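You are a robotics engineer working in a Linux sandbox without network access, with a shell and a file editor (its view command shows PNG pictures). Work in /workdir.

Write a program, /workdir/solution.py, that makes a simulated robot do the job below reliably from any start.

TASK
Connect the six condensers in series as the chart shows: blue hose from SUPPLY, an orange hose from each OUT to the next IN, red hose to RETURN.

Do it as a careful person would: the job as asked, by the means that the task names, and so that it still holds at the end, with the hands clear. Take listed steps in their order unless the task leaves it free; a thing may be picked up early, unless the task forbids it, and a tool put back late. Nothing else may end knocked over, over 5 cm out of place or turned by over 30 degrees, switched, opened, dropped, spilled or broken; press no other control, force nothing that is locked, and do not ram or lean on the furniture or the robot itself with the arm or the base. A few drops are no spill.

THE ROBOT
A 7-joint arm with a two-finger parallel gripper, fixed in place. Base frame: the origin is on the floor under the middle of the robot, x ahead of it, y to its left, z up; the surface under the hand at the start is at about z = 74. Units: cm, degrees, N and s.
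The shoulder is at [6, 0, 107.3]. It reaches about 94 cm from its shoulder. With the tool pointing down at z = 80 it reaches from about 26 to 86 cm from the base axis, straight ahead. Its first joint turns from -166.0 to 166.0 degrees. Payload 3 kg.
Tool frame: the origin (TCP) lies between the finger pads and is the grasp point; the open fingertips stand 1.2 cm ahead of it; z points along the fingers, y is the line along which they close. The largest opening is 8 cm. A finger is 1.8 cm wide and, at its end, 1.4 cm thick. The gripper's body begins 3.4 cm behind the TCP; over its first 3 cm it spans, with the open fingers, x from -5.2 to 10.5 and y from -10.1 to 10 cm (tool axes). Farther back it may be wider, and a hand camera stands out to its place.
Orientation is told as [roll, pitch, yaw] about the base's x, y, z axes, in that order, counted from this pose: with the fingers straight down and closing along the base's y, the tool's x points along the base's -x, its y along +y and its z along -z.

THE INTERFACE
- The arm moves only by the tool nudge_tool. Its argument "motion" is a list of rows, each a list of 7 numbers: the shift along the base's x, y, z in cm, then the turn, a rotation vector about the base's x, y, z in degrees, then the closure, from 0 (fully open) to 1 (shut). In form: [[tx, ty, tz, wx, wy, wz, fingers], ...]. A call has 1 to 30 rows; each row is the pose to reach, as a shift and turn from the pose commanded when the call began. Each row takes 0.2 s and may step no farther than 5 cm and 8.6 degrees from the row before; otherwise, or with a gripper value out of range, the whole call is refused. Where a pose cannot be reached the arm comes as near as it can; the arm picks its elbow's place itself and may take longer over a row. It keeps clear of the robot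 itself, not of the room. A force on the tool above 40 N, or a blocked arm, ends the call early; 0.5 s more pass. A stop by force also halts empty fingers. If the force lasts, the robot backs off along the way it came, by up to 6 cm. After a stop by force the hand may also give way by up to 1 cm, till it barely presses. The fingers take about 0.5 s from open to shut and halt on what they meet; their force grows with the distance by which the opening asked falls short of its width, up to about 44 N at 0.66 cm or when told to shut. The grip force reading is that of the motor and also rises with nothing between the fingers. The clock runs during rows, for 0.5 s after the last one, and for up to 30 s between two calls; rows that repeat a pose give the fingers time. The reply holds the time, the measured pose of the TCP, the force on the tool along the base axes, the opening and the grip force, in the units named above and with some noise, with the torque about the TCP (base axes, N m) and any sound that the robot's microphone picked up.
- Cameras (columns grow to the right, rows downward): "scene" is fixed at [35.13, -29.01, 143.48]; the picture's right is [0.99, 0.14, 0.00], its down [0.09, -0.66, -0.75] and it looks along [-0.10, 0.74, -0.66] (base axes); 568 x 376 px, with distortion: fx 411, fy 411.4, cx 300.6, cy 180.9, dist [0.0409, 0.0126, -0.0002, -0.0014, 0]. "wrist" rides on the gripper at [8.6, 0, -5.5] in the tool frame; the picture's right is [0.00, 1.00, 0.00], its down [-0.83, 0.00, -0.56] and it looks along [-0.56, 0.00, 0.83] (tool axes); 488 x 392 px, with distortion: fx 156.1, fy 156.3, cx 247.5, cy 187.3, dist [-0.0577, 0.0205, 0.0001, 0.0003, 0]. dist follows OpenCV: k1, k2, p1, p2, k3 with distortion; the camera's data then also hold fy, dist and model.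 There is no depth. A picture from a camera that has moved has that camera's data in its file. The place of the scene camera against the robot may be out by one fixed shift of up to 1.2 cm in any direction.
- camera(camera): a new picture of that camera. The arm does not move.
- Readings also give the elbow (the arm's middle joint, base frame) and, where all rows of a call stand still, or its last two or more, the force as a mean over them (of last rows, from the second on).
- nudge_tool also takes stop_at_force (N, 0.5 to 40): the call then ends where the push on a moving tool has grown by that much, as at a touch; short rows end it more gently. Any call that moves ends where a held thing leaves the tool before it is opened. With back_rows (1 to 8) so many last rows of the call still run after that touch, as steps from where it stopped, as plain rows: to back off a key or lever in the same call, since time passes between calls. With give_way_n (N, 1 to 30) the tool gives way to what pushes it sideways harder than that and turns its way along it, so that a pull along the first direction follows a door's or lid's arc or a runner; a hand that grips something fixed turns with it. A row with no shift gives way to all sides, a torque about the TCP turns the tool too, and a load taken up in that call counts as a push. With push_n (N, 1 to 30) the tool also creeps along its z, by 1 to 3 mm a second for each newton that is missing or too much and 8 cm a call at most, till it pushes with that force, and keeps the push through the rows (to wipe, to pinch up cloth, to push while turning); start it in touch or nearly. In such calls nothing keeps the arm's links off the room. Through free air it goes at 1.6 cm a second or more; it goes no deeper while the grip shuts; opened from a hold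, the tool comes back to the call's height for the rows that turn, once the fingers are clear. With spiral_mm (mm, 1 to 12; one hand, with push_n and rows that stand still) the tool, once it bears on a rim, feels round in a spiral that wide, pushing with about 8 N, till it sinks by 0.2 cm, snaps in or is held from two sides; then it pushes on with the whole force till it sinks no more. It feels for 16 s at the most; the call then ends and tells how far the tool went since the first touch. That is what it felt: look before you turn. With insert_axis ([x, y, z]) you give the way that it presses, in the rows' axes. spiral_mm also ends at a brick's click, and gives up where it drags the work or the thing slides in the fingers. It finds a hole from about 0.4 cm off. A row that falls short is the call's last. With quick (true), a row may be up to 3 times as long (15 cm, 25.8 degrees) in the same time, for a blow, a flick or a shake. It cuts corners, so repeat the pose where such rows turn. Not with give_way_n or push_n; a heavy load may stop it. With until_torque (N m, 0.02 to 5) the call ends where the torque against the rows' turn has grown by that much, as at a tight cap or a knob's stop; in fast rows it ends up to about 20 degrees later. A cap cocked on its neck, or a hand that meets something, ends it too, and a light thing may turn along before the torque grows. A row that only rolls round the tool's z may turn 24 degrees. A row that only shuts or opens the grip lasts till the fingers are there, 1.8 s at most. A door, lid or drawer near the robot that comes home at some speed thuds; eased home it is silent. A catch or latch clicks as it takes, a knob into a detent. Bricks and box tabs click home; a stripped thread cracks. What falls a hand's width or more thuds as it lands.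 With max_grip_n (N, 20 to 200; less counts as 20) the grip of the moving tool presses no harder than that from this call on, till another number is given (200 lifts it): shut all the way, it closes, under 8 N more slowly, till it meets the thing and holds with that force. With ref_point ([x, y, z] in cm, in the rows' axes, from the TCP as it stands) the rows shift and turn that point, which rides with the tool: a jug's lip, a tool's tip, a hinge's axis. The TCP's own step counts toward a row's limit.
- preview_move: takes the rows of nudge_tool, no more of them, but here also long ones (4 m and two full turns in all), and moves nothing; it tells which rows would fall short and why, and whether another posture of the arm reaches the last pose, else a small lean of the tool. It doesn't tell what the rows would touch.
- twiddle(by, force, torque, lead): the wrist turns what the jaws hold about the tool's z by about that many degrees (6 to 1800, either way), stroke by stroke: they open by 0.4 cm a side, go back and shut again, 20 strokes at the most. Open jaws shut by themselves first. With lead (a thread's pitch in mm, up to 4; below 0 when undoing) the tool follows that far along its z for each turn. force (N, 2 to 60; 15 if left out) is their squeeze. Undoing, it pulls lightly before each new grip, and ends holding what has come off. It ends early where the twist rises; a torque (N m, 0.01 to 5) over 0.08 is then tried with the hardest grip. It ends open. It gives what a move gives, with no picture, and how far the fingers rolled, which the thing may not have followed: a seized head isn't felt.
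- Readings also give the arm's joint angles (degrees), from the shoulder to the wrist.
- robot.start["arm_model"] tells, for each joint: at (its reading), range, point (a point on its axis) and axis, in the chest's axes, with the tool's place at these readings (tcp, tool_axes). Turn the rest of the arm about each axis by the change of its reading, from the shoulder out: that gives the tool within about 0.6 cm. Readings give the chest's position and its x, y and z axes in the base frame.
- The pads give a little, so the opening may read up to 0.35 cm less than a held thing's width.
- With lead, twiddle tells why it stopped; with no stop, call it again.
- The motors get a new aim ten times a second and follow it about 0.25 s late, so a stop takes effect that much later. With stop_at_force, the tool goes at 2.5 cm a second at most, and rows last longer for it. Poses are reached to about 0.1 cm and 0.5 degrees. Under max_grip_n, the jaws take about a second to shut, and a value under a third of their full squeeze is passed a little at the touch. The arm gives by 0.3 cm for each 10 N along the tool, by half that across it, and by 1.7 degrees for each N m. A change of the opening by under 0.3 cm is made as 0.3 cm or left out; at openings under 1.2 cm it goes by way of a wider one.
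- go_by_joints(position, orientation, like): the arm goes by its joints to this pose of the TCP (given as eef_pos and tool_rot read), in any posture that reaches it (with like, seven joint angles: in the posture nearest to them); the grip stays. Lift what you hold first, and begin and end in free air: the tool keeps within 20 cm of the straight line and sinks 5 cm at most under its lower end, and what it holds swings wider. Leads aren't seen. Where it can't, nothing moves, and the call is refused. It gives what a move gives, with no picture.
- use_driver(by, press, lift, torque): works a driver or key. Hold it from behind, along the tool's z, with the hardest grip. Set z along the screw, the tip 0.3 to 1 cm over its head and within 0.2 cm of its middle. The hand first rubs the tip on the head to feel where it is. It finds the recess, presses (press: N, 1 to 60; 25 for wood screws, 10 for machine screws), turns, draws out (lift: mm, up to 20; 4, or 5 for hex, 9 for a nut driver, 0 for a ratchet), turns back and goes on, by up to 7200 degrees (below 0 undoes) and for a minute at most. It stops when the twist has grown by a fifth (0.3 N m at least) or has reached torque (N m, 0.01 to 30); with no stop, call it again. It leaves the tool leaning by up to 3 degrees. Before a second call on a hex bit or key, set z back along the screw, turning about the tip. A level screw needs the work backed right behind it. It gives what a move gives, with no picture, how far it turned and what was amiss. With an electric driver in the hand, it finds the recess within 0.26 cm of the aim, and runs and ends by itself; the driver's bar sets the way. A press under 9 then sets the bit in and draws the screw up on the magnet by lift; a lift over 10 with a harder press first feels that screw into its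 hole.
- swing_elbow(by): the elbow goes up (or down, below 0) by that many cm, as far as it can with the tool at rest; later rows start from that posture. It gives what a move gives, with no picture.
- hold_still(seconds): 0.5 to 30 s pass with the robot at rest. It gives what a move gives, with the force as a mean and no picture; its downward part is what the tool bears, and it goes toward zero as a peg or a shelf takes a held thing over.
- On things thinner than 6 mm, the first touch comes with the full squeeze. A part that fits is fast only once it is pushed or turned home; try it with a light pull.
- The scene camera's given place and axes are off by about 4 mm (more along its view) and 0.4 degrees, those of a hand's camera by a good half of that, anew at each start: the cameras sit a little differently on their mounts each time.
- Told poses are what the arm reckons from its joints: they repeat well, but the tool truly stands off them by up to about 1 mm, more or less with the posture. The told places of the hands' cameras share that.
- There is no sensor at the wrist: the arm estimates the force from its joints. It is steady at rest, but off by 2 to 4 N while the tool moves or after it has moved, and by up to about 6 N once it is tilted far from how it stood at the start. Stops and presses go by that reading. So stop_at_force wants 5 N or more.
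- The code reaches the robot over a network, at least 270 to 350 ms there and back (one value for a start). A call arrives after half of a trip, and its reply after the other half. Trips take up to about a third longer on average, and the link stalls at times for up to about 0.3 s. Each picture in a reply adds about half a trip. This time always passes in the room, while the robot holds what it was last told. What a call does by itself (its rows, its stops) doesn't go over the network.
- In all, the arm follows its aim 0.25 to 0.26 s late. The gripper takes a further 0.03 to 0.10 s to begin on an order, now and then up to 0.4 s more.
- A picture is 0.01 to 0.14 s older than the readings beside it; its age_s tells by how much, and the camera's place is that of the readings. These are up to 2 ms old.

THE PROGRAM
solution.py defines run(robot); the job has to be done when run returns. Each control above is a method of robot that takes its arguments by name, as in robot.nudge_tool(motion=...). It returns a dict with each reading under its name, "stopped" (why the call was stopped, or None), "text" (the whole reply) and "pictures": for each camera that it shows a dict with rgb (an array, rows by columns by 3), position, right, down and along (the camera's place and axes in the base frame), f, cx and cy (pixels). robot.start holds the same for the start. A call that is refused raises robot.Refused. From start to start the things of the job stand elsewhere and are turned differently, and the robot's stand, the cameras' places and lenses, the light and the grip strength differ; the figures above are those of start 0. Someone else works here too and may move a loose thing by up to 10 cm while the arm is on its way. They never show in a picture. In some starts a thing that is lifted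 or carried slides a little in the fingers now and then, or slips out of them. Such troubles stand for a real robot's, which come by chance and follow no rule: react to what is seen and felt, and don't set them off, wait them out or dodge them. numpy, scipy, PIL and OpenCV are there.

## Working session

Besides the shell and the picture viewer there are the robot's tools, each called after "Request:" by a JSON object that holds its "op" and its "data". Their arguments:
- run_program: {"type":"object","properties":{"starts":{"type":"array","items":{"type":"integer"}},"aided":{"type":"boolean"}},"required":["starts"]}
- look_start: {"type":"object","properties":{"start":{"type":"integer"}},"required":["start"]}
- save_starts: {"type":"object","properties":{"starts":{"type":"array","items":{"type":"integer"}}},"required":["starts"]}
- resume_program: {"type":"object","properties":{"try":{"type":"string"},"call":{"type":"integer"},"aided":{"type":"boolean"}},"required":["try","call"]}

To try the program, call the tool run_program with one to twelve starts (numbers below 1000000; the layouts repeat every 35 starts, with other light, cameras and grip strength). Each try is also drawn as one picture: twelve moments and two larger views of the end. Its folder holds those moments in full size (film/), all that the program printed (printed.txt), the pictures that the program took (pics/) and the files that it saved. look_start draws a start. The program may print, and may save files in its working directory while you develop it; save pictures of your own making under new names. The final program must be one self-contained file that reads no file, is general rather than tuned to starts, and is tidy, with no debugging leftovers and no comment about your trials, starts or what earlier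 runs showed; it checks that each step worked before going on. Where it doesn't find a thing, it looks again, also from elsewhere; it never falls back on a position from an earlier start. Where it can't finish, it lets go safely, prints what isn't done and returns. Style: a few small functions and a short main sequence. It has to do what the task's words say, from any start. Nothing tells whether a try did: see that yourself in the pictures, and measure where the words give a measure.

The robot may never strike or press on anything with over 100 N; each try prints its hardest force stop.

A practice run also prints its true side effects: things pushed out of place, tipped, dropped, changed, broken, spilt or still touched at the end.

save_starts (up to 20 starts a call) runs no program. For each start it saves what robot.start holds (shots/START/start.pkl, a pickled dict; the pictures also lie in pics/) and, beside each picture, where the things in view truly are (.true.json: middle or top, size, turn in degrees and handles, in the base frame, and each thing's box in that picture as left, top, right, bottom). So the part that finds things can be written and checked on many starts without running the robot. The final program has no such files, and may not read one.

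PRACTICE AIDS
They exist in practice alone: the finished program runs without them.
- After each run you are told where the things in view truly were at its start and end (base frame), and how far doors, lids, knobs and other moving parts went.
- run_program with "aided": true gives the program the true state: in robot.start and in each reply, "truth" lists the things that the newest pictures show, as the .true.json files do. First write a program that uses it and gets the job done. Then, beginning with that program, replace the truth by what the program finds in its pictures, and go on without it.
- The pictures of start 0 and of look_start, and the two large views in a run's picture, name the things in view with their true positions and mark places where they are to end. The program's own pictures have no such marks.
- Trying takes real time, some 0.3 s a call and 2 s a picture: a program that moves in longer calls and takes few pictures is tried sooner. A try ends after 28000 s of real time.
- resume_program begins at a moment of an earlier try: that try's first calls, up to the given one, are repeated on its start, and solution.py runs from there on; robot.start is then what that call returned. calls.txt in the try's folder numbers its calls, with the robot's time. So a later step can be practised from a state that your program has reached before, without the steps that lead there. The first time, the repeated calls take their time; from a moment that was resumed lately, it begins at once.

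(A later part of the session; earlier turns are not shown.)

```bash
cd /workdir && cat src/c_see.py
```

```text
def directions(count):
    """Unit vectors spread evenly over the sphere."""
    k = np.arange(count) + 0.5
    z, spin = 1 - 2 * k / count, k * np.pi * (3 - 5 ** 0.5)
    return np.c_[np.sqrt(1 - z * z) * np.cos(spin), np.sqrt(1 - z * z) * np.sin(spin), z]


def behind_manifold(points, eye):
    """Whether the manifold's body hides the points from the eye."""
    ends = (MANIFOLD[:, None] + [[[0.1]], [[-0.1]]] - eye) / (points.reshape(-1, 3) - eye + 1e-9)
    enter, leave = ends.min(0).max(1), ends.max(0).min(1)
    return ((enter < leave) & (enter < 1) & (leave > 0)).reshape(points.shape[:-1])


def hose_likeness(views, colour, points):
    """0..1: how well the points show the hose's colour in all views that see them."""
    total = seen = 0
    for view in views:
        paint = view.sample(view.paint[..., [colour, CLEAR if colour == ORANGE else UNCOVERED]], points)
        weight = paint[..., 1] * ~behind_manifold(points, view.eye)
        total, seen = total + weight * np.log(0.08 + 0.92 * paint[..., 0]), seen + weight
    return np.exp((total + np.log(0.1) * np.maximum(2 - seen, 0)) / np.maximum(seen, 2))


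def coupling_score(views, colour, centres, axes, blur):
    """0..1: how well couplings at these poses match the views, by their colours and outlines."""
    total = seen = 0
    for view in views:
        sight = unit(view.eye - centres)
        facing = np.sum(sight * axes, 1, keepdims=True)
        across = unit(np.cross(axes, sight))
        toward, upward = np.cross(across, axes), np.cross(sight, across)

        def at(rows, flip=1):
            s, r, a = rows[:, 0], rows[:, 1], np.radians(rows[:, 2])
            return (centres[:, None] + s[:, None] * axes[:, None] + (r * np.sin(a))[:, None] * across[:, None]
                    + (r * np.cos(a) * flip)[..., None] * toward[:, None])

        def contrast(points, normal):
            step = view.sample(view.log, points + blur * normal[:, None]) - view.sample(view.log, points - blur * normal[:, None])
            return np.tanh(np.linalg.norm(step, axis=-1) / 0.7)

        paint = view.sample(view.paint, at(FACES))
        sleeve = paint[:, :9, WHITE if colour == ORANGE else colour]
        side, rim = contrast(at(SIDES), across), contrast(at(RIMS, np.where(facing * RIMS[:, 0] > 0, -1, 1)), upward)
        cues = np.c_[sleeve, 1 - paint[:, 9, :3].sum(1).clip(0, 1), paint[:, 10:, colour], side, rim]
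        rough = view.sample(view.log, at(SLEEVE)).reshape(-1, 3, 5, 3).std(2).mean((1, 2))
        match = np.log(0.05 + 0.95 * cues) @ CUE_WEIGHTS / CUE_WEIGHTS.sum() - 0.5 / blur * np.clip(rough - 0.03, 0, 0.2)
        weight = paint[..., CLEAR if colour == ORANGE else UNCOVERED].min(1) * ~behind_manifold(centres, view.eye)
        weight *= (1.05 - facing[:, 0] ** 2) * np.minimum(20 / np.linalg.norm(view.eye - centres, axis=1), 2) ** 2
        total, seen = total + weight * match, seen + weight
    return np.exp((total + np.log(0.1) * 0.1) / (seen + 0.1))


def outline_score(views, centres, axes, blur):
    """How sharp the views' edges are along the outlines of couplings at these poses; `blur` is in pixels."""
    total = seen = 0
    for view in views:
        sight = view.eye - centres
        distance = np.linalg.norm(sight, axis=1)
        across = unit(np.cross(axes, sight))
        toward, upward = np.cross(across, axes), unit(np.cross(sight, across))
        s, x, outer, inner = STEPS.T
        shown = (np.sum(sight * axes, 1, keepdims=True) - s) * s > 0
        front = np.sqrt(outer ** 2 - x ** 2)
        depth = np.where(shown, np.where(abs(x) < inner, np.sqrt(abs(inner ** 2 - x ** 2)), -front), front)
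        tip = TIP[:, :1] * across[:, None] + TIP[:, 1:] * upward[:, None]
        plane_axes = np.stack([axes, across], 1)
        points = centres[:, None] + np.concatenate([FLANKS @ plane_axes, STEPS[:, :2] @ plane_axes + depth[..., None] * toward[:, None],
                                                    1.75 * axes[:, None] + 0.27 * tip], 1)
        normals = np.concatenate([across[:, None].repeat(len(FLANKS), 1), upward[:, None].repeat(len(STEPS), 1), tip], 1)
        normals *= (blur * distance / view.picture["f"])[:, None, None]
        edges = np.linalg.norm(view.sample(view.rgb, points + normals) - view.sample(view.rgb, points - normals), axis=-1)
        middle = centres.mean(0, keepdims=True)
        weight = view.sample(view.paint, middle + [[-1.5], [0], [1.5]] * axes.mean(0))[:, CLEAR].min() * ~behind_manifold(middle, view.eye)[0]
        weight /= distance.mean() ** 2
        total, seen = total + weight * np.log1p(edges / 15).mean(1), seen + weight
    return total / (seen + 1e-9)


def nearest(views, point):
    """The views that show the point, without those from much farther off."""
    ranges = np.array([np.linalg.norm(view.eye - point) + 1000 * (view.sample(view.paint, point[None])[0, CLEAR] == 0) for view in views])
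    return [view for view, far in zip(views, ranges) if far <= max(1.7 * ranges.min(), min(np.sort(ranges)[:4][-1], 40))]


def climb(score, guess, freedom, rounds):
    """The best-scoring pose near the guess; each row of `freedom` is a likely change of its centre and axis."""
    random = np.random.default_rng(0)
    mean, cov = np.zeros(len(freedom)), np.eye(len(freedom))
    for k in range(rounds):
        tries = random.multivariate_normal(mean, cov, 200)
        poses = np.r_[guess.centre, guess.axis] + tries @ freedom
        scores = score(poses[:, :3], unit(poses[:, 3:]), k)
        best = tries[np.argsort(scores)[-24:]]
        mean, cov = best.mean(0), 0.25 * cov + 0.9 * np.cov(best.T)
    return Coupling(guess.colour, guess.centre + mean @ freedom[:, :3], unit(guess.axis + mean @ freedom[:, 3:]), scores.max())


def fit_coupling(views, guess, freedom=np.diag([0.3, 0.3, 0.3, 0.15, 0.15, 0.15])):
    """The pose near the guess that matches a coupling's colours best."""
    views = nearest(views, guess.centre)
    return climb(lambda centres, axes, _: coupling_score(views, guess.colour, centres, axes, 0.15), guess, freedom, 9)


def refine(views, guess, freedom=np.diag([0.15, 0.15, 0.15, 0.1, 0.1, 0.1])):
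    """The pose near the guess at which the outline fits best."""
    views = nearest(views, guess.centre)
    best = climb(lambda centres, axes, k: outline_score(views, centres, axes, max(0.8, 2 - 0.4 * k)), guess, freedom, 14)
    return best._replace(score=guess.score)


def hose_cells(views, colour, low, high, likeness):
    """The points of a grid within a box at which the views show a hose of this colour."""
    grid = np.stack(np.meshgrid(*[np.arange(a, b, 0.35, dtype=np.float32) for a, b in zip(low, high)]), -1).reshape(-1, 3)
    grid = grid[sum(view.sample(view.paint[..., colour].copy(), grid) for view in views) > 1]
    return grid[hose_likeness(views, colour, grid) > likeness]


def find_couplings(views, colour, low, high, known=(), ways=directions(120)):
    """The couplings within a box that point roughly along one of `ways`, best first, but for the known ones."""
    ends = hose_cells(views, colour, low, high, 0.4)
    ends, axes = np.repeat(ends, len(ways), 0), np.tile(ways.astype(np.float32), (len(ends), 1))
    for offset, wanted in ((-1.0, True), (0.75, False)):
        keep = (hose_likeness(views, colour, ends + offset * axes) > 0.35) == wanted
        ends, axes = ends[keep], axes[keep]
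    centres = ends + 2.2 * axes
    keep = (room_clearance(centres, SOLIDS[:3]) > 0.2) & (hose_likeness(views, WHITE if colour == ORANGE else colour, centres) > 0.35)
    centres, axes = centres[keep], axes[keep]
    score = coupling_score(views, colour, centres, axes, 0.28)
    found = list(known)
    for _ in range(30):
        for end in found:
            score[(np.linalg.norm(centres - end.centre, axis=1) < 1.25) & (axes @ end.axis > 0)] = 0
        if score.max(initial=0) < 0.18:
            break
        k = score.argmax()
        end = fit_coupling(views, Coupling(colour, centres[k], axes[k], 0))
        note('found', colour, f1(end.centre, 1), f1(end.axis, 1), f1(end.score)) if end.score > 0.42 else None  # DEBUG
        score[np.linalg.norm(centres - centres[k], axis=1) < 0.9] = 0
        if end.score > 0.48:
            found.append(refine(views, end))
    found.sort(key=lambda c: -c.score)
    return [c for k, c in enumerate(found) if c.score < 1 and all(np.linalg.norm(c.centre - o.centre) > 1.15 for o in found[:k])]


def find_strands(views, colour, low, high, known):
    """Stretches of hose within a box and away from the known points, as couplings that lie along them."""
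    points, ways = hose_cells(views, colour, low, high, 0.6), directions(120)[60:]
    points = points[cKDTree(np.vstack([known, 999 * UP])).query(points)[0] > 1.6]
    fit = np.mean([hose_likeness(views, colour, points[:, None] + along * ways) for along in np.arange(-2, 2.1, 0.8)], 0)
    strands = []
    for k in np.argsort(-fit.max(1, initial=0)):
        if fit[k].max() > 0.6 and all(np.linalg.norm(points[k] - strand.centre) > 1.5 for strand in strands):
            strands.append(Coupling(colour, points[k].astype(float), ways[fit[k].argmax()], fit[k].max()))
    return strands[:25]


def follow_hose(views, start, length):
    """Beam search along the hose from a coupling: the likeliest centre lines of this length and their scores."""
    bends = directions(300)[:30]
    lines, ways, scores = (start.centre - 1.9 * start.axis)[None, None], -start.axis[None], np.zeros(1)
    for _ in range(round(length / STEP)):
        side = unit(np.cross(ways, [0.31, 0.12, 0.94]))
        turned = (bends @ np.stack([side, np.cross(ways, side), ways], 1)).reshape(-1, 3)
        parent = np.repeat(np.arange(len(ways)), len(bends))
        points = lines[parent, -1] + STEP * turned
        total = scores[parent] + np.log(hose_likeness(views, start.colour, points)) - 3 * (1 - np.tile(bends[:, 2], len(ways)))
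        total -= 3 * (points[:, 2] < -PORT_HEIGHT) + 3 * (np.linalg.norm(lines[parent, :-6] - points[:, None], axis=2) < 0.45).any(1)
        order = np.argsort(-total)
        cells = np.round(np.c_[points / 0.45, turned / 0.6])[order].astype(int) @ 1000 ** np.arange(6)
        keep = order[np.sort(np.unique(cells, return_index=True)[1])[:200]]
        lines, ways, scores = np.concatenate([lines[parent[keep]], points[keep, None]], 1), turned[keep], total[keep]
    return lines, scores


def meet(one, other):
    """How well two traced halves of a hose meet (0 is perfect, below that worse), and their joint centre line."""
    (a, score_a), (b, score_b) = one, other
    miss = np.linalg.norm(a[:, None, -1] - b[:, -1], axis=2)
    kink = 1 + unit(a[:, -1] - a[:, -2]) @ unit(b[:, -1] - b[:, -2]).T
    fit = score_a[:, None] + score_b - 2 * miss ** 2 - 8 * kink
    m, n = np.unravel_index(fit.argmax(), fit.shape)
    return fit[m, n] * STEP / HOSE_LENGTH, np.vstack([a[m], b[n, ::-1]])


def join_ends(views, ends):
    """Hoses from couplings of one colour: two ends belong together where their halves of the hose meet."""
    halves = [follow_hose(views, end, HOSE_LENGTH / 2) for end in ends]
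    pairs = [(*meet(halves[i], halves[j]), i, j) for i, j in combinations(range(len(ends)), 2)]
    hoses, single = [], set(range(len(ends)))
    for fit, line, i, j in sorted(pairs, key=lambda p: -p[0]):
        near = np.linalg.norm(ends[i].centre - ends[j].centre) < 6.5
        if (fit > (-2.5 if near else -1.0) or ends[i].colour != ORANGE) and {i, j} <= single:
            hoses.append(Hose(ends[i].colour, [ends[i], ends[j]], line))
            single -= {i, j}
            note('pair', f1(ends[i].centre, 1), f1(ends[j].centre, 1), f1(fit))  # DEBUG
    return hoses + [Hose(ends[i].colour, [ends[i]], follow_hose(views, ends[i], HOSE_LENGTH)[0][0]) for i in single]


def free_ends(views, fixed, posts):
    """Couplings that may be the other end of the hose in port `fixed`, likeliest first."""
    first, u = seated(fixed), PORTS[fixed]
    half, ranked = follow_hose(views, first, HOSE_LENGTH / 2), []
    for ways in np.split(directions(120)[::-1], [40]):
        for end in find_couplings(views, first.colour, [u - 12, -12, -4.7], [u + 13, 6, 7], posts, ways):
            hanging = end.axis[2] < -0.55 and -3.7 < end.centre[2] < 4
            if end.score > (0.5 if hanging else 0.6) and min(np.linalg.norm(end.centre - post.centre) for post in posts) > 1.3:
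                fit, _ = meet(half, follow_hose(views, end, HOSE_LENGTH / 2))
                note('candidate', f1(end.centre - [u, 0, 0], 1), f1(end.axis, 1), f1(end.score), f1(fit), hanging or fit > -0.7)  # DEBUG
                if hanging or fit > -0.7:
                    ranked.append((end.score + 0.03 * max(fit, -3), end))
        if any(end.score > 0.58 for _, end in ranked):
            break
    return [end for _, end in sorted(ranked, key=lambda item: -item[0])]


def look_closer(view, views, target, way):
    """The coupling's pose with a close view added, or None if it is no longer there."""
    slack = np.eye(3) - 0.7 * np.outer(way, way)
    near = fit_coupling([view], target, np.kron(np.diag([0.15, 0.05]), slack))
    seen = refine([view, *views], target)
    note('close', f1(target.centre), f1(target.axis), '->', f1(seen.centre), f1(seen.axis), f1(near.centre), f1(near.score))  # DEBUG
    if near.score < min(target.score - 0.2, 0.6):
        return None
    return seen if angle(near.centre - view.eye, seen.centre - view.eye) < 2 else near


def in_hand(views, at, frame, held, trust):
    """The held coupling's pose in the tool frame, as the views show it; `trust` weighs the pose believed so far."""
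    for view in views:
        view.eye, view.axes = views[-1].eye, views[-1].axes
    guess, side = held._replace(centre=at + frame @ held.centre, axis=frame @ held.axis), frame[:, 1]
    normal = np.cross(side, guess.axis)

    def score(centres, axes, k):
        off = centres - guess.centre
        surprise = np.log1p(np.c_[off @ guess.axis / 0.3, off @ normal / 0.25, axes @ normal / 0.1] ** 2).sum(1) + (off @ side / 0.2) ** 2
        return (outline_score(views, centres, axes, max(0.8, 1.4 - 0.3 * k))
                + 0.7 * coupling_score(views, held.colour, centres, axes, 0.15) - trust * surprise)

    tries = np.array(list(product(np.arange(-1.2, 1.21, 0.1), np.arange(-0.6, 1.01, 0.2), np.radians(range(-20, 21, 5)))))
    centres, axes = guess.centre + tries[:, :2] @ [guess.axis, normal], unit(guess.axis + tries[:, 2:] * normal)
    k = score(centres, axes, 0).argmax()
    freedom = np.block([[np.array([0.12 * guess.axis, 0.2 * normal, 0.1 * side]), np.zeros((3, 3))], [np.zeros(3), 0.08 * normal]])
    best = climb(score, guess._replace(centre=centres[k], axis=axes[k]), freedom, 9)
    seen = held._replace(centre=(best.centre - at) @ frame, axis=best.axis @ frame)
    note('in hand', f1(held.centre), f1(held.axis), '->', f1(seen.centre), f1(pitch_of(seen)), len(views) + trust)  # DEBUG
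    return seen


def seated(port):
    """The coupling that belongs in a port, as it stands when it has clicked home."""
    return Coupling(BLUE if port < 2 else ORANGE if port < 12 else RED, np.array([PORTS[port], 0, 1.1]), -UP, 1)


def port_state(views, port):
    """True if a coupling is seen to sit all the way down in the port, False if not, None if the views don't tell."""
    views = nearest(views, seated(port).centre)
    fit = fit_coupling(views, seated(port), np.diag([0.06, 0.06, 0.35, 0.03, 0.03, 0]))
    fit = refine(views, fit, np.diag([0.06, 0.06, 0.15, 0.03, 0.03, 0]))
    off = fit.centre - seated(port).centre
    hole = any(spot_port(view, port, 0.3) is not None for view in views)
    note('seat', port, f1(off), hole, f1(fit.score))  # DEBUG
    if fit.score > (0.58 if hole else 0.45) and np.linalg.norm(off) < 0.3:
        return True
    return False if hole or fit.score > 0.55 and off[2] > 0.45 else None
```

```bash
cd /workdir && cat src/d_plan.py
```

```text
def hand_points(opening):
    """Points on the outside of the hand and wrist, in the tool frame."""
    fingers = [(x, side * (opening / 2 + y), z) for x in (-0.9, 0.9) for side in (-1, 1)
               for y, z in ((0, 1.2), (1.4, 1.2), (1.6, 0), (0, 0), (2.5, -3))]
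    body = [(x * side, y, z) for x, z in ((2.6, -3.7), (2.9, -7), (3.2, -10)) for side in (-1, 1) for y in range(-10, 11, 2)]
    box = list(product([-5.2], (-3, 0, 3), (-4.8, -6.5, -8.3)))
    camera = [(x, y, z) for x, z in ((5, -6), (7.1, -6.2), (9.5, -5.2), (11, -7.1), (9, -8.5)) for y in (-1.3, 1.3)]
    wrist = [(r * np.cos(a), r * np.sin(a), z) for r, z in ((4.5, -11), (5, -15), (6, -20), (6, -25)) for a in np.arange(12) * np.pi / 6]
    return np.array(fingers + body + box + camera + wrist)


def room_clearance(points, solids=SOLIDS):
    """Distance from each point to the table and what stands on it, below zero inside."""
    beyond = np.maximum(solids[:, 0] - points[..., None, :], points[..., None, :] - solids[:, 1])
    return (np.linalg.norm(np.maximum(beyond, 0), axis=-1) + np.minimum(beyond.max(-1), 0)).min(-1)


def hose_balls(hoses, own=None):
    """Hoses and their couplings as rows of x, y, z, radius and how much it matters to touch them."""
    lines = [(*point, 0.3, 0.15 if hose is own else 1) for hose in hoses for point in hose.line]
    ends = [(*(end.centre + along * end.axis), radius, 1) for hose in hoses for end in hose.ends
            for along, radius in ((-1.5, 0.42), (-0.7, 0.65), (0, 0.65), (0.7, 0.65), (1.7, 0.25))]
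    return np.reshape(lines + ends, (-1, 5))


def post_balls(ports):
    """Plugged couplings with the stiff start of their hoses, as obstacles."""
    return hose_balls([Hose(post.colour, [post], post.centre + np.outer([2.5, 3.3], UP)) for post in map(seated, ports)])


def crowding(grasp, balls):
    """How deeply the fingers would run into hoses on their way in, or pinch them, plus a little for the hand's body."""
    way = np.arange(0, 3, 0.6)[:, None, None] * grasp.way
    x, y, z = np.moveaxis((balls[:, :3] - grasp.point + way) @ grasp.frame, -1, 0)
    depth = np.minimum.reduce([0.9 - abs(x), 1.2 - z, z + 3.4, grasp.opening / 2 + 1.4 - 0.25 * np.minimum(z - 1.2, 0) - abs(y)]) + balls[:, 3]
    between = abs(y) + balls[:, 3] < grasp.opening / 2
    depth[1:][between[1:]] = -1
    pressed = (z[0] < -3.4) & (z[0] > -10) & (abs(x[0]) < 3.5) & (abs(y[0]) < 10)
    return (np.clip(depth + 0.15, 0, 1) * balls[:, 4]).max(initial=0) + 0.004 * pressed.sum()


def upright(end):
    """The pose that the fingers are set to for a coupling: one that leans on its tip, they stand upright."""
    (x, y, z), low = end.axis, end.centre[2] < -2
    if z > (-0.65 if low else -0.8):
        return end
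    return end._replace(centre=np.maximum(end.centre, [-99, -99, -2.75]), axis=unit([0.3 * x, min(y, 0.1) if low else y, z]))


def plan_grasps(target, balls, tilts, back=0.65, rolls=range(-90, 91, 15), skew=0):
    """Ways to take a coupling with the fingers at these angles to its axis, best first; they may be turned by `skew` about the vertical."""
    own = np.linalg.norm(np.cross(balls[:, :3] - target.centre, target.axis), axis=1) < 0.5
    balls = balls[~(own & (abs((balls[:, :3] - target.centre) @ target.axis + 0.5) < 3))]
    centre, axis = upright(target).centre, turn(UP, skew) @ upright(target).axis
    natural = -UP + np.array([0, 0.6, 0]) * abs(axis[2])
    grasps = []
    for roll, tilt in product(rolls, tilts):
        way = turn(axis, roll) @ unit(natural - (natural @ axis) * axis)
        sin, cos = np.sin(np.radians(tilt)), np.cos(np.radians(tilt))
        z, x = axis * cos + way * sin, axis * sin - way * cos
        frame, edge = np.c_[x, np.cross(z, x), z], 1.2 * sin + 0.9 * abs(cos)
        wider = 3 * max(abs(target.axis @ frame[:, 1]) - 0.2, 0)
        for depth, needed in ((1.2, 0.15), (0.9, 0.15), (0.6, -0.3 if way[2] < -0.8 else -0.05)):
            point = centre - back * axis + (depth - edge) * way
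            hand = point + hand_points(2.6 + wider) @ frame.T
            room = np.r_[room_clearance(hand[:20]), room_clearance(hand[20:], np.vstack([SOLIDS, POSTS]))]
            if room[:20].min() > needed and room[20:].min() > 0.6:
                break
        else:
            continue
        cost = (abs(roll) / 90) ** 2 + 0.2 * (1.2 - depth) + 0.1 * tilts.index(tilt) + 0.3 * ramp(room[20:].min(), 1.5, 0.6) + abs(skew) / 70
        cost += ramp(angle(z, -UP), 50, 70) + ramp(abs(np.degrees(np.arctan2(frame[1, 1], -frame[0, 1]))), 40, 140)
        for opening, shift in ((2.6, 0), (2.0, 0), (2.4, -0.35), (2.4, 0.35)):
            grasp = Grasp(0, point + shift * frame[:, 1], frame, way, opening + wider, depth < 0.7)
            grasps.append(grasp._replace(cost=cost + 0.1 * (opening < 2.5) + 4 * crowding(grasp, balls)))
    return sorted(grasps, key=lambda g: g.cost)


def coiled(hose):
    """Whether a hose lies curled up in a ring."""
    return np.linalg.norm(hose.line - np.mean([end.centre for end in hose.ends], 0), axis=1).max() < 8


def in_the_way(hose, port):
    """Whether a loose hose reaches up to where the hose of this pair of ports will hang."""
    return (abs(hose.line - [PORTS[port] + 2.5, 0, 4]) < [6.5, 7.5, 6.5]).all(1).any()


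def curl(hose, end):
    """1 if the hose, seen from above, bends to the left on its way from this coupling, else -1."""
    line = hose.line[::1 if end is hose.ends[0] else -1] - end.centre
    return 1 if np.cross(line[:-1], line[1:])[:, 2].sum() > 0 else -1


def is_left(hose, end):
    """Whether a coupling has its partner on its right when its tip points at the robot."""
    for other in hose.ends:
        if other is not end:
            return np.cross(end.axis + other.axis, other.centre - end.centre)[2] > 0
    return curl(hose, end) < 0


def lies_over(upper, lower):
    offsets = upper.line[:, None] - lower.line
    return ((np.linalg.norm(offsets[..., :2], axis=2) < 0.7) & (offsets[..., 2] > 0.2)).any()


def pinches(places, balls):
    """Grasps by which a hose could be carried, best first; `places` pairs a cost with a coupling or a stretch of hose."""
    found = []
    for cost, place in places:
        place = place._replace(axis=place.axis * (-1 if place.axis[1] + place.axis[2] > 0.5 else 1))
        grasps = plan_grasps(place, balls, [90, 75, 60, 45], 0, (0, -20, 20))[:1]
        if not grasps or grasps[0].cost > 0.7:
            grasps += [grasp for skew in (-35, 35) for grasp in plan_grasps(place, balls, [90, 70, 50], 0, [0], skew)[:1]]
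        found += [(grasp._replace(cost=grasp.cost + cost), place) for grasp in sorted(grasps, key=lambda g: g.cost)[:1]]
    return sorted(found, key=lambda item: item[0].cost)


def handles(hose, balls):
    """Grasps by which a hose on the table could be dragged, best first, each with the place that it takes."""
    places = [(0.2 * is_left(hose, end), end) for end in hose.ends]
    for k in range(2, len(hose.line) - 2, 2):
        tangent = unit(hose.line[k - 1] - hose.line[k + 1])
        if abs(tangent[2]) < 0.5:
            places.append((1.2 + 0.08 * min(k, len(hose.line) - k), Coupling(hose.colour, hose.line[k] + [0, 0, 0.3], tangent, 0)))
    return pinches(places, balls)


def free_place(hose, end, others, avoid):
    """The turn about one coupling and the shift that lay the hose where that coupling is easy to take."""
    heading = np.degrees(np.arctan2(end.axis[0], -end.axis[1]))
    shape, taken = hose_balls([hose])[:, :3] - end.centre, cKDTree(np.vstack([hose_balls(others)[:, :2], [999, 999]]))
    blue = cKDTree([other.centre[:2] for some in others for other in some.ends if other.colour == BLUE] + [[999, 999]])
    best = (np.inf,)
    for new, u, n in product(range(-45, 46, 15), np.arange(-6, 57, 1.5), (-16.5, -18, -20, -22, -24)):
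        spin, goal = turn(UP, new - heading), np.array([u, n, end.centre[2]])
        points = shape @ spin.T + goal
        cost = 3 * ramp(taken.query(goal[:2])[0], 3.8, 1.5) + 0.08 * ramp(taken.query(points[:, :2])[0], 2.5, 0.5).sum()
        cost += 4 * ramp(blue.query(points[:, :2])[0].min(), 4, 1.5) + 0.3 * ramp(points[:, 1] + 3 * (points[:, 2] > -2.5), -6, -3).sum()
        cost += 0.3 * (ramp(points[:, 1], -25, -27) + ramp(abs(points[:, 0] - 26), 33, 36)).sum()
        cost += 0.1 * abs(u - end.centre[0]) + 0.04 * (end.centre[1] - n) + 0.2 * max(n - end.centre[1], 0)
        cost += 0.004 * abs(new - heading) + 0.012 * abs(new) + sum(1.5 * ramp(np.linalg.norm(goal - spot), 7, 3) for spot in avoid)
        best = min(best, (cost, new - heading, *(goal - end.centre)))
    note('free place', f1(best))  # DEBUG
    return turn(UP, best[1]), np.array(best[2:])
```

```bash
cd /workdir && cat src/e_act.py src/z_debug.py
```

```text
def locate(arm):
    """The manifold's rough frame from the first pictures, or else from new ones taken elsewhere; None if it is not seen."""
    bench, point, frame = find_manifold(arm.robot.start["pictures"].values()), arm.at, arm.frame
    for spin in (turn(UP, degrees) for degrees in (0, -30, 20)):
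        if bench is None:
            arm.go((spin @ point + 10 * UP, spin @ frame), rest=1)
            bench = find_manifold([arm.robot.camera(camera=name)["pictures"][name] for name in ("scene", "wrist")])
    return bench


def set_up(arm):
    """Find the manifold and calibrate the wrist camera on its ports; True if that worked."""
    bench = locate(arm)
    if bench is None:
        return False
    arm.bench = bench
    arm.go(np.r_[arm.at[:2], max(arm.at[2], 22)], opening=1.3)
    arm.cross((np.array([24, -16, 20.0]), hand_frame(0)))
    for shift in (0, 3, -3):
        views = [arm.look_from([u + shift, -15, 14], hand_frame(-10)) for u in (8, 24, 40)]
        arm.bench = find_manifold([view.picture for view in views]) or arm.bench
        for u, n, z, pitch, yaw in ((40, -5, 12, 5, 25), (34, -3, 11, 46, 0), (12, -3, 11, 46, 0), (8, -5, 12, 5, -25)):
            views.append(arm.look_from([u + shift, n, z], hand_frame(pitch, yaw)))
        fit = calibrate(views, arm.bench)
        if fit is not None:
            arm.bench, arm.mount = fit
            return True
    return False


def survey(arm, colours):
    """The hoses of these colours that lie loose, and the views that show them."""
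    stations = [([u, -14 - 3 * (k % 2), 13], hand_frame(-12 + 18 * (k % 2))) for k, u in enumerate(range(-5, 56, 12))]
    stations = stations[::-1] if arm.at[0] > 25 else stations
    arm.travel(*stations[0], opening=1.3)
    views = [arm.look_from(*station) for station in stations]
    ends = [find_couplings(views, colour, [-18, -33, -4.7], [68, -3, -1]) for colour in colours]
    return [hose for some in ends for hose in join_ends(views, some)], views


def view_ports(arm, left, right):
    """Views of the ports between two places on the manifold: from the front, well to both sides, and from above."""
    low = [([u, -10.5, 7.5], hand_frame(44)) for u in np.linspace(left - 12, right + 13, round((right - left) / 9) + 4)]
    high = [([u + 6, -10.5, 13], hand_frame(10)) for u in np.arange(right, left - 1, -12)]
    arm.travel(*low[0], opening=1.3)
    return [arm.look_from(*station) for station in low + high]


def pitch_of(held):
    return np.degrees(np.arctan2(held.axis[0], held.axis[2]))


def tip_of(held):
    return held.centre + 2.02 * held.axis


def close_in(arm, grasp):
    """Go in to a grasp, the last stretch by feel; False if something was in the way."""
    if not (arm.go((grasp.point - 1.8 * grasp.way, grasp.frame), step=1.3, rest=1)
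            and arm.go(grasp.point - 0.6 * grasp.way, step=0.5, stop_at_force=12)):
        return False
    if not grasp.on_table:
        arm.go(grasp.point, step=0.3, stop_at_force=8)
    elif not arm.go(grasp.point + 0.5 * grasp.way, step=0.1, stop_at_force=6):
        note('touch', f1((arm.at - grasp.point) @ grasp.way))  # DEBUG
        arm.go(arm.at - 0.1 * grasp.way, rest=1)
    return True


def let_go(arm, way, opening):
    """Open the fingers and back out."""
    arm.go(opening=opening, rest=2)
    arm.go(arm.at - 2 * way, arm.at - 8 * way, step=1.5)


def held_as(arm, end):
    """A coupling between the shut fingers, in the tool frame."""
    return end._replace(centre=(end.centre - arm.at) @ arm.frame * [1, 0, 1], axis=unit(end.axis @ arm.frame * [1, 0, 1]))


def firm(held):
    """Whether a coupling lies in the fingers well enough to be plugged in."""
    return 22 < pitch_of(held) < 63 and tip_of(held) @ held.axis > 1.95 and np.cross(held.axis, held.centre)[1] > -1.3


def follow(grasp, target, seen):
    """The grasp that was planned for a coupling, moved to where it is seen now."""
    target, seen = upright(target), upright(seen)
    spin = Rotation.align_vectors([seen.axis], [target.axis])[0].as_matrix()
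    return grasp._replace(point=seen.centre + spin @ (grasp.point - target.centre), frame=spin @ grasp.frame, way=spin @ grasp.way)


def take(arm, target, balls, views):
    """Grasp a coupling for plugging, after a close look if there are views of it; True if it is held."""
    grasp = next((g for g in plan_grasps(target, balls, TILTS)[:24:3] if g.cost < 3 and arm.reaches(g.point, g.frame)), None)
    note('grasp', grasp and (f1(grasp.cost), f1(grasp.point), f1(grasp.frame[:, 2]), f1(grasp.way), f1(grasp.opening), grasp.on_table))  # DEBUG
    if grasp is None or not arm.travel(grasp.point - 7 * grasp.way, grasp.frame, opening=grasp.opening):
        return False
    seen = None
    if arm.go((grasp.point - 3 * grasp.way, grasp.frame), step=1.5, rest=1):
        seen = look_closer(arm.look(), views, target, grasp.way) if views else target
    if seen is not None:
        grasp = follow(grasp, target, seen)
    for again in (True, False) if seen is not None else ():
        if not (close_in(arm, grasp) and arm.grip()):
            break
        arm.held = held = held_as(arm, seen)
        note('held', f1(held.centre), f1(held.axis))  # DEBUG
        if target.centre[2] > -1.5:
            return True
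        arm.held = in_hand([arm.look(hide_hand=False)], arm.at, arm.frame, held, 0.03)
        slid = (arm.held.centre - held.centre) @ held.axis
        if firm(arm.held) and (slid > -0.25 or not again):
            return True
        arm.go(opening=grasp.opening, rest=1)
        grasp, seen = grasp._replace(point=grasp.point + 1.2 * slid * seen.axis), seen._replace(centre=seen.centre + 1.2 * slid * seen.axis)
    let_go(arm, grasp.way, grasp.opening)
    return False


def drag(arm, hose, hoses, avoid):
    """Drag a hose to a free place on the table, drawing its ends apart on the last stretch."""
    grasps = handles(hose, hose_balls(hoses, hose))[:6]
    for grasp, place in grasps[len(avoid) // 2:] + grasps[:len(avoid) // 2]:
        end = min(hose.ends, key=lambda end: np.linalg.norm(end.centre - place.centre))
        spin, shift = free_place(hose, end, [other for other in hoses if other is not hose], avoid)
        goal, frame = end.centre + shift + spin @ (grasp.point - end.centre), spin @ grasp.frame
        if not (arm.reaches(grasp.point, grasp.frame) and arm.reaches(goal, frame)):
            continue
        note('drag', f1(grasp.cost), f1(place.centre), f1(place.score), f1(goal), f1(grasp.opening))  # DEBUG
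        if (arm.travel(grasp.point + 8 * UP, grasp.frame, opening=grasp.opening) and close_in(arm, grasp)
                and arm.go(opening=0, max_grip_n=20) and arm.gap > 0.3):
            goal[2] = arm.at[2] - max(place.centre[2] - LYING, 0)
            apart = spin @ np.cross(UP, end.axis) * curl(hose, end) * 1.5 * np.clip(6 - np.linalg.norm(hose.line[0] - hose.line[-1]), 0, 3 + len(avoid))
            lift = (3 + 4 * (len(avoid) % 2)) * UP
            arm.go(arm.at + lift + UP, (goal - apart + lift, frame), goal - apart + 3 * UP, goal + 0.8 * UP, step=1.5)
            arm.go(goal + 0.1 * UP, step=0.5, stop_at_force=6)
        let_go(arm, -UP, max(2.2, arm.gap + 0.8))
        return


def tip_at(held, point, yaw, pitch=None):
    """The hand's pose that brings the held coupling's tip to a point, upright unless a pitch is given."""
    frame = hand_frame(min(pitch_of(held), 54) if pitch is None else pitch, yaw)
    return np.array(point, float) - frame @ tip_of(held), frame


def at_port(port, yaw, height=1.75):
    """The hand's pose for holding a coupling that stands in a port."""
    return turn(UP, yaw) @ [0, -0.65, height] + [PORTS[port], 0, 0], hand_frame(48, yaw)


def inspect(arm, port, yaw, height, twice):
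    """See how the coupling lies in the fingers: over the port, and first before the blue manifold if `twice`."""
    views, over, held = [], [PORTS[port], 0, height], arm.held
    if twice:
        front = [PORTS[[port, port ^ 1]].mean(), -9, height]
        arm.go(tip_at(held, over, yaw), tip_at(held, front, yaw), tip_at(held, [*front[:2], 1.5], yaw, 12), step=2.0, rest=2)
        views.append(arm.look(hide_hand=False))
        arm.go(tip_at(held, front, yaw), step=2.0)
    arm.go(tip_at(held, over, yaw), step=1.2, rest=2)
    views.append(arm.look(hide_hand=False))
    arm.held = in_hand(views, arm.at, arm.frame, held, 0.04 if twice else 0.1)


def find_hole(arm, touch, frame, yaw):
    """Set the tip down around the place where the port should be, till it sinks in; True if it did."""
    clicks = arm.clicks
    for felt, offset in enumerate(POKES @ turn(UP, yaw).T[:2]):
        spot = touch + offset
        if not arm.go((spot + 0.5 * UP, frame), step=0.3, rest=1) or np.linalg.norm(arm.at - spot) > 0.9:
            return False
        arm.press(spot - 0.6 * UP, frame)
        note('poke', f1(offset), f1(arm.at - touch))  # DEBUG
        sunk = touch[2] - arm.at[2]
        if sunk > 0.17 and arm.clicks == clicks:
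            if not arm.press(spot - 1.3 * UP, frame) or touch[2] - arm.at[2] > sunk + 0.13 or felt and sunk > 0.23:
                return True
        if arm.clicks > clicks:
            return True
        touch = touch + np.clip(0.03 - sunk, -0.4, 0.5) * UP
        arm.go(touch + offset + 0.5 * UP, step=0.4)
    return False


def push_home(arm, port, yaw, clicks):
    """Push on into the port till there is one more click; if the coupling sticks, take it higher up and rock it."""
    pushes = [(0.55, 0)]
    for again in (True, True, False):
        for deeper, rock in pushes:
            point, frame = arm.aim or (arm.at, arm.frame)
            rocked = turn(frame[:, 1], -rock) @ frame
            point = point + (frame - rocked) @ tip_of(arm.held) - min(deeper, point[2] - 0.55) * UP
            if arm.clicks > clicks or not arm.press(point, rocked):
                break
        arm.go(arm.at - 0.15 * UP, step=0.4)
        if arm.clicks > clicks or not again or arm.gap < 0.9:
            return
        note('EV regrip')  # DEBUG
        arm.go(opening=1.7, rest=1)
        arm.go(at_port(port, yaw, 2.4), step=0.3, rest=1)
        if not arm.grip():
            return
        arm.held = held_as(arm, seated(port)._replace(centre=np.array([PORTS[port], 0, 1.6])))
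        pushes = [(1.1, 0), (0.35, 0), (0.1, 4), (0.1, -8), (0.1, 8)]


def plug(arm, port, yaw, height):
    """Bring the held coupling over the port at this height, feel for the hole and push; True once it has clicked home."""
    for again in (False, True):
        inspect(arm, port, yaw, height, again)
        if arm.gap < 0.9 or again and not firm(arm.held):
            break
        touch, frame = tip_at(arm.held, [PORTS[port], 0, 0], yaw, min(pitch_of(arm.held) + 1, 58))
        clicks, pops = arm.clicks, arm.pops
        arm.go((touch + UP, frame), step=1.0)
        if find_hole(arm, touch, frame, yaw):
            push_home(arm, port, yaw, clicks)
        if arm.clicks - clicks > arm.pops - pops:
            return True
        arm.go(arm.at + 1.8 * UP, step=0.5)
    return False


def lay_down(arm, spot):
    """Carry a hose away from the manifold and put it on the table, tips toward the robot."""
    frame = hand_frame(pitch_of(arm.held) - 90)
    point = np.r_[spot, LYING + 0.3] - frame @ arm.held.centre
    arm.go(np.r_[arm.at[:2], max(arm.at[2], 12)], np.array([arm.at[0], -14, max(arm.at[2], 12)]), step=2.0)
    arm.go((point + [0, 4, 14], frame), point + [0, 3, 6], step=2.5)
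    arm.go(point, step=1.0, stop_at_force=8)
    let_go(arm, -UP, max(2.4, arm.gap + 1))


def plug_first(arm, port, yaw):
    """Plug in a hose that hangs by one end, coming in low so that the free end trails toward the robot."""
    u = PORTS[port] if port % 2 else min(PORTS[port] + 2.5, 43.5)
    way = [(np.clip(arm.at[0], 0, 50), -14, 11), (u, -12, 11), (u, -9, 8), (u, -9, 1.2), (u, -2, 1.2)]
    poses = [tip_at(arm.held, point, yaw) for point in way]
    return (arm.go(np.r_[arm.at[:2], max(arm.at[2], 6)], step=2.0) and arm.cross(*poses[:2], step=2.5)
            and arm.go(*poses[2:], step=1.5) and plug(arm, port, yaw, 1.2))


def spin_in_port(arm, port, yaw):
    """Turn the coupling in a port by one stroke of the hand, which starts and ends at this yaw."""
    arm.go(opening=2.0, rest=1)
    arm.go(at_port(port, yaw - 25 * np.sign(yaw)), rest=1)
    arm.go(opening=0, max_grip_n=20)
    arm.go(*[at_port(port, yaw - left * np.sign(yaw)) for left in (20, 15, 10, 5, 0)])


def leave_port(arm, yaw):
    """Let go of a plugged coupling whose hose hangs over the hand, clear of its left neighbour."""
    arm.go(opening=1.9, rest=2)
    arm.go(arm.at + 0.4 * UP, arm.at + turn(UP, yaw) @ [0.5, 0, 0.4], opening=2.9, rest=1)
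    let_go(arm, turn(UP, yaw) @ unit([0, 1, -0.15]), 2.9)


class Job:
    """The ports that are plugged, and what has been tried for the next one."""

    def __init__(self, arm):
        self.arm, self.plugged, self.tried, self.spot = arm, set(), [], np.array([24.0, -19])
        self.misses = self.resets = 0

    def tried_near(self, ends):
        return [spot for spot in self.tried if any(np.linalg.norm(end.centre - spot) < 1.5 for end in ends)]

    def choose(self, hoses, port):
        """The hose to work on next, and its coupling if that can be taken for plugging as it lies."""
        choices = []
        for hose in (hose for hose in hoses if hose.colour == seated(port).colour):
            balls, failures = hose_balls(hoses, hose), len(self.tried_near(hose.ends))
            base = 0.8 * (len(hose.ends) < 2) + failures + 0.03 * hose.ends[0].centre[0] - in_the_way(hose, port)
            base += 0.6 * any(lies_over(other, hose) for other in hoses if other is not hose)
            base += hardness(hose)  # DEBUG
            choices.append((base + 1.8 + min([grasp.cost for grasp, _ in handles(hose, balls)] + [9]), hose, None))
            for end in hose.ends:
                left = is_left(hose, end)
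                doubt = 4 * max(0.62 - end.score, 0) + len(self.tried_near([end]))
                doubt += 2 * left if coiled(hose) else 0.4 * (left == self.resets // 2 % 2)
                for grasp in plan_grasps(end, balls, TILTS, rolls=[0])[:1] if failures < 3 else []:
                    if grasp.cost + doubt < 1.3 + 0.2 * len(self.tried) and self.arm.reaches(grasp.point, grasp.frame):
                        choices.append((base + grasp.cost + doubt, hose, end))
        note('choices', [(f1(c[0]), c[2] is not None, f1((c[2] or c[1].ends[0]).centre, 0)) for c in choices])  # DEBUG
        return min(choices, key=lambda choice: choice[0])[1:]

    def start_hose(self, port):
        """Plug one end of a loose hose into this pair of ports, or clear the way for that."""
        arm, colour = self.arm, seated(port).colour
        hoses, views = survey(arm, {seated(k).colour for k in range(len(PORTS)) if k not in self.plugged})
        if not any(hose.colour == colour for hose in hoses):
            if not self.fetch(colour, views, [-15, -33, -4.6], [65, -4.5, -2.5]):
                self.fetch_stray(colour, 0, PORTS[-1])
            return
        hose, end = self.choose(hoses, port)
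        hindering = [other for other in hoses if other is not hose and len(self.tried) < 3 and in_the_way(other, port)]
        if hindering or end is None:
            hose = (hindering + [hose])[0]
            drag(arm, hose, hoses, self.tried_near(hose.ends))
            self.tried.append(hose.ends[0].centre)
            return
        self.tried.append(end.centre)
        if take(arm, end, hose_balls(hoses, hose), views):
            self.spot = np.clip(end.centre[:2], [0, -22], [52, -17])
            self.seat(port + (not is_left(hose, end)), 4 * coiled(hose))

    def seat(self, port, strokes):
        """Plug in the held end of a loose hose; strokes of spin then swing its free end to the front and a coil to the back."""
        arm, self.misses = self.arm, 0
        yaw = ((-25, 40) if strokes else (-10, 8))[port % 2]
        note('EV p%d%s' % (port, '@' * strokes))  # DEBUG
        if plug_first(arm, port, yaw):
            self.plugged.add(port)
            for _ in range(strokes):
                spin_in_port(arm, port, yaw)
            leave_port(arm, yaw)
        elif arm.gap > 0.3:
            lay_down(arm, self.spot)
        elif arm.at[1] > -10:
            let_go(arm, unit([0, 1, -0.15]), 2.4)
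            self.fetch_stray(seated(port).colour, PORTS[port], PORTS[port])

    def finish_hose(self, port):
        """Plug the free end of the hose in the pair's other port into this one, or else pull that hose out again."""
        arm, middle = self.arm, PORTS[[port, port ^ 1]].mean()
        views = view_ports(arm, middle + self.misses, middle + self.misses)
        ends = free_ends(views, port ^ 1, [seated(k) for k in self.plugged])
        if ends and take(arm, ends[0], post_balls(self.plugged), views):
            arm.go(arm.at + max(4 - arm.at[2], 1.5) * UP, step=1.5)
            if plug(arm, port, 0, 2.0):
                self.plugged.add(port)
                self.tried, self.resets = [], 0
            elif arm.gap > 0.9:
                arm.go(tip_at(arm.held, [PORTS[port], -5.5, 2], 0), tip_at(arm.held, [PORTS[port], -5.5, -1.5], 0, 30), step=1.0)
            let_go(arm, unit([0, 1, -0.15]), 2.0)
        self.misses += 1 if ends else 2
        if port not in self.plugged and self.misses > 2 and not arm.pops:
            self.unplug(port ^ 1)

    def pinch_and_lift(self, grasp, height, force):
        """Shut the fingers on what is at the grasp and lift it with no more than this force; True if it came along."""
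        arm = self.arm
        if arm.travel(grasp.point - 7 * grasp.way, grasp.frame, opening=grasp.opening) and close_in(arm, grasp):
            if (arm.grip() or arm.gap > 0.3) and arm.go(arm.at + height * UP, step=0.6, stop_at_force=force, max_grip_n=200):
                return True
        let_go(arm, grasp.way, max(2.4, arm.gap + 1))
        return False

    def unplug(self, port):
        """Pull the plugged end out again: by turns to come in anew from the front, and to begin over from the table."""
        note('EV unplug')  # DEBUG
        arm, self.resets = self.arm, self.resets + 1
        grasp = plan_grasps(seated(port), post_balls(self.plugged - {port}), TILTS)[0]
        if self.pinch_and_lift(grasp, 9, 28):
            self.plugged.discard(port)
            arm.pops = max(arm.pops - 1, 0)
            arm.held = held_as(arm, seated(port)._replace(centre=seated(port).centre + 9 * UP))
            if self.resets % 2 and arm.gap < 1.35:
                self.seat(port, 2)
            else:
                lay_down(arm, self.spot)

    def fetch(self, colour, views, low, high):
        """Pinch a stretch of loose hose within a box and lay it on the open table; True if one was tried."""
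        known = [follow_hose(views, seated(k), HOSE_LENGTH / 2)[0][0] for k in self.plugged]
        strands = find_strands(views, colour, low, high, np.reshape(known, (-1, 3)))
        grasps = pinches([(2 * (1 - strand.score) + len(self.tried_near([strand])), strand) for strand in strands], post_balls(self.plugged))
        note('EV fetch%d' % len(grasps), [(f1(s.centre, 0), f1(s.score)) for _, s in grasps[:1]])  # DEBUG
        for grasp, strand in grasps[:5]:
            if grasp.cost < 3 and self.arm.reaches(grasp.point, grasp.frame):
                self.tried.append(strand.centre)
                self.arm.held = Coupling(colour, np.array([0.2, 0, 0.7]), unit([1, 0, 1]), 0)
                if self.pinch_and_lift(grasp, 18, 7):
                    lay_down(self.arm, self.spot)
                return True
        return False

    def fetch_stray(self, colour, left, right):
        """Bring a loose hose that lies on or behind the manifold back to the table."""
        return self.fetch(colour, view_ports(self.arm, left, right), [left - 12, -3.5, 1.2 if colour == BLUE else 0], [right + 14, 7, 10])

    def check(self):
        """Strike out the ports whose couplings have come out; after a pop, feel for those that the views leave in doubt."""
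        arm = self.arm
        views = view_ports(arm, 0, PORTS[max(self.plugged)])
        states = {port: port_state(views, port) for port in sorted(self.plugged, reverse=True)}
        lost = {port for port, state in states.items() if state is False}
        for port in (port for port, state in states.items() if state is None):
            if len(lost) < arm.pops:
                if not take(arm, seated(port), post_balls(self.plugged), []):
                    lost.add(port)
                else:
                    let_go(arm, unit([0, 1, -0.15]), 2.0)
        note('EV lost%s' % sorted(lost))  # DEBUG
        self.plugged -= lost
        arm.pops = self.misses = 0

    def work(self):
        """Take the next step; False once all ports are plugged and seen to be."""
        if self.plugged and (self.arm.pops or len(self.plugged) == len(PORTS)):
            self.check()
        if len(self.plugged) == len(PORTS):
            return False
        port = min(set(range(len(PORTS))) - self.plugged)
        note('LINK', port) if not self.tried and port ^ 1 not in self.plugged else None  # DEBUG
        if port ^ 1 in self.plugged:
            self.finish_hose(port)
        else:
            self.start_hose(port)
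        return True


def run(robot):
    arm = Arm(robot)
    if not set_up(arm):
        print("Nothing is connected: the manifold was not found.")
        return
    job = Job(arm)
    for _ in range(70):
        if not job.work():
            break
    arm.travel([24, -16, 16], hand_frame(10))
    missing = [name for port, name in enumerate(PORT_NAMES) if port not in job.plugged]
    print("Not connected: " + ", ".join(missing) if missing else "All hoses are connected.")


import pickle, time
LOG = []
def f1(v, k=2): return np.round(np.asarray(v, float), k).tolist()
def note(*a):
    with open('trace.txt', 'a') as f:
        print('#', *a, file=f)
def trace(arm, goal):
    r = arm.reply; e = np.linalg.norm(arm.at - goal[0]); a = np.degrees(Rotation.from_matrix(arm.frame @ goal[1].T).magnitude())
    force = np.array(r.get("mean force", r["wrist_force"])) @ arm.bench.axes
    with open('trace.txt', 'a') as f:
        print('t', r['time_s'], f1(arm.at), 'e %.2f %.1f' % (e, a), 'F', np.round(force).astype(int).tolist(), 'g', r['finger_gap'], round(r['grasp_force']), 'q', np.round(r['joint angles']).astype(int).tolist(), r.get('heard') or '', r['stopped'] or '', file=f)
def keep(arm, shot):
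    p = shot['pictures']['wrist']
    LOG.append(dict(position=np.array(p['position']), truth=shot.get('truth'), origin=arm.bench.origin, yaw=arm.bench.yaw, mount=arm.mount, at=arm.at, frame=arm.frame, gap=arm.reply['finger_gap'], t=arm.reply['time_s']))
    pickle.dump(LOG, open('log.pkl', 'wb'))
    note('pic', len(LOG) - 1, 'wall %d' % (time.time() - T0))
    if time.time() - T0 > CAP:
        raise TimeoutError
def hardness(hose):
    mid = np.mean([e.centre for e in hose.ends], 0)
    return HARD * np.linalg.norm(hose.line - mid, axis=1).max()
T0, CAP, HARD = time.time(), 2200, 0.7
_run = run
def run(robot):
    try:
        _run(robot)
    except TimeoutError:
        print('cap')
```

```bash
cd /workdir && ls; ls runs 2>/dev/null | tail; cat sm.py pv.sh sv.py zq.py; nproc
```

```text
base.py
benches.pkl
cl.py
ds.py
ds2.py
ds3.py
ds4.py
ds5.py
ds6.py
e1.py
e2.py
e3.py
e4.py
e5.py
e6.py
ed.py
ef.py
ef2.py
ef3.py
ef4.py
ef5.py
ev.sh
exp1.py
exp2.py
exp3.py
f2.py
fake.py
hoses.pkl
hv.py
ih.py
inhand.pkl
kin.py
lib.py
m1.py
m2.py
m3.py
m4.py
mk.sh
mkexp.py
off.py
ov.py
p.out
pb.py
pf.py
pics
ports.pkl
psets.pkl
pv.sh
runs
sheet.py
shots
sm.py
solution.py
sp.py
src
src_015
src_016
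src_017
src_018
src_020
src_023
start0
sv.py
sv2.py
sw.py
t1.py
t10.py
t11.py
t12.pkl
t12.py
t13.py
t14.py
t15.py
t16.py
t17.py
t18.py
t19.py
t2.py
t20.py
t3.py
t4.py
t5.py
t6.py
t7.py
t8.py
t9.py
tab.pkl
tr.sh
v
z.py
zc.py
zp.py
zq.py
023_start10
023_start11
023_start12
023_start13
023_start18
023_start20
023_start22
023_start4
023_start8
023_start9
import sys,re,glob,ast
run=sys.argv[1]
for d in ([f'runs/{run}_start{s}' for s in sys.argv[2:]] or sorted(glob.glob(f'runs/{run}_start*'),key=lambda d:int(d.split('start')[1]))):
    print('==',d.split('start')[1],end=''); pic=0; wall=0; cand=[]; seats=[]
    def flush():
        global cand,seats
        if seats: print(' V%s:%s'%(pic,''.join(seats)),end=''); seats=[]
        if cand: c=max(cand,key=lambda c:c[1]+.03*max(c[2],-3)); print(' c(%s|%s)'%(','.join(map(str,c[0])),c[1]),end=''); cand=[]
    for l in open(d+'/trace.txt'):
        if l.startswith('# seat'):
            m=re.match(r'# seat (\d+) (\[.*?\]) (\S+) (\S+)',l); o=eval(m[2]); s=float(m[4])
            seats.append('#' if s>(.58 if m[3]=='True' else .45) and sum(x*x for x in o)**.5<.3 else '.' if m[3]=='True' or s>.55 and o[2]>.45 else '?'); continue
        if l.startswith('# candidate'):
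            m=re.match(r'# candidate (\[.*?\]) (\[.*?\]) (\S+) (\S+) (\S+)',l); m[5]=='True' and cand.append((eval(m[1]),float(m[3]),float(m[4]))); continue
        if l.startswith(('# found','# pair')): continue
        flush()
        if l.startswith('# pic'): pic=int(l.split()[2]); wall=l.split()[4]
        elif l.startswith('# LINK'): print('\n L%s@%s'%(l.split()[2],wall),end='')
        elif l.startswith('# drag'): print(' D%d'%pic,end='')
        elif l.startswith('# close'): print(' g%d(%s)'%(pic,l.split()[-1]),end='')
        elif l.startswith('# held'): print('H',end='')
        elif l.startswith('# poke'): print('.',end='')
        elif l.startswith('# REPLUG'): print(' R',end='')
        elif l.startswith('# EV'): print(' '+l[5:].strip(),end='')
        elif l.startswith('t '):
            for k,v in (('snap','S'),('pop','!POP'),('thud','!thud'),('limit at 40','!40N'),('blocked','!blk'),('left the','!slip'),('slipped','!slip')):
                if k in l: print(v,end='')
    flush(); print(' END@%s'%wall)
# usage: pv.sh run start picfrom picto  - trace between pictures
sed -e 's/ q \[[^]]*\]//; s/, /,/g; s/np.float64//g; s/stopped in row \([0-9]*\): the force on the tool changed.*/STOP/' runs/$1_start$2/trace.txt | awk -v a=$3 -v b=$4 '/^# pic/{p=$3; if(p>=a&&p<=b)print "pic",p; next} p>=a&&p<=b' | grep -v "${SKIP:-^# found\|^# pair\|^# candidate}" | cut -c1-${W:-120}
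from off import *
ims=[]
for a in sys.argv[2:]:
    s,i=a.split('/')
    L,bench,view=getrun(f'runs/{sys.argv[1]}_start{s}')
    im=view(int(i)).picture['rgb'][:330].copy(); cv2.putText(im,a,(3,14),0,.5,(255,255,0),1); ims.append(im[::-1,::-1] if 0 else im)
save('v/a.png',grid(ims,3))
from off import *
# usage: zq.py run start/pic/u/n/z ... : zoomed views pic..pic+4 about a point
rows=[]
for a in sys.argv[2:]:
    s,i,*c=map(float,a.split('/')); s,i,c=int(s),int(i),np.array(c)
    L,bench,view=getrun(f'runs/{sys.argv[1]}_start{s}')
    for k in range(i,i+5):
        v=view(k); p=v.pixels(c); sc=np.linalg.norm(v.eye-c)/156*20
        M=np.array([[-sc,0,140+sc*p[0]],[0,-sc,125+sc*p[1]]])
        im=cv2.warpAffine(v.picture['rgb'],M,(280,250),flags=cv2.INTER_CUBIC)
        cv2.putText(im,f'{s}/{k}',(3,14),0,.5,(255,255,0),1); rows.append(im)
save('v/a.png',grid(rows,5))
2
```

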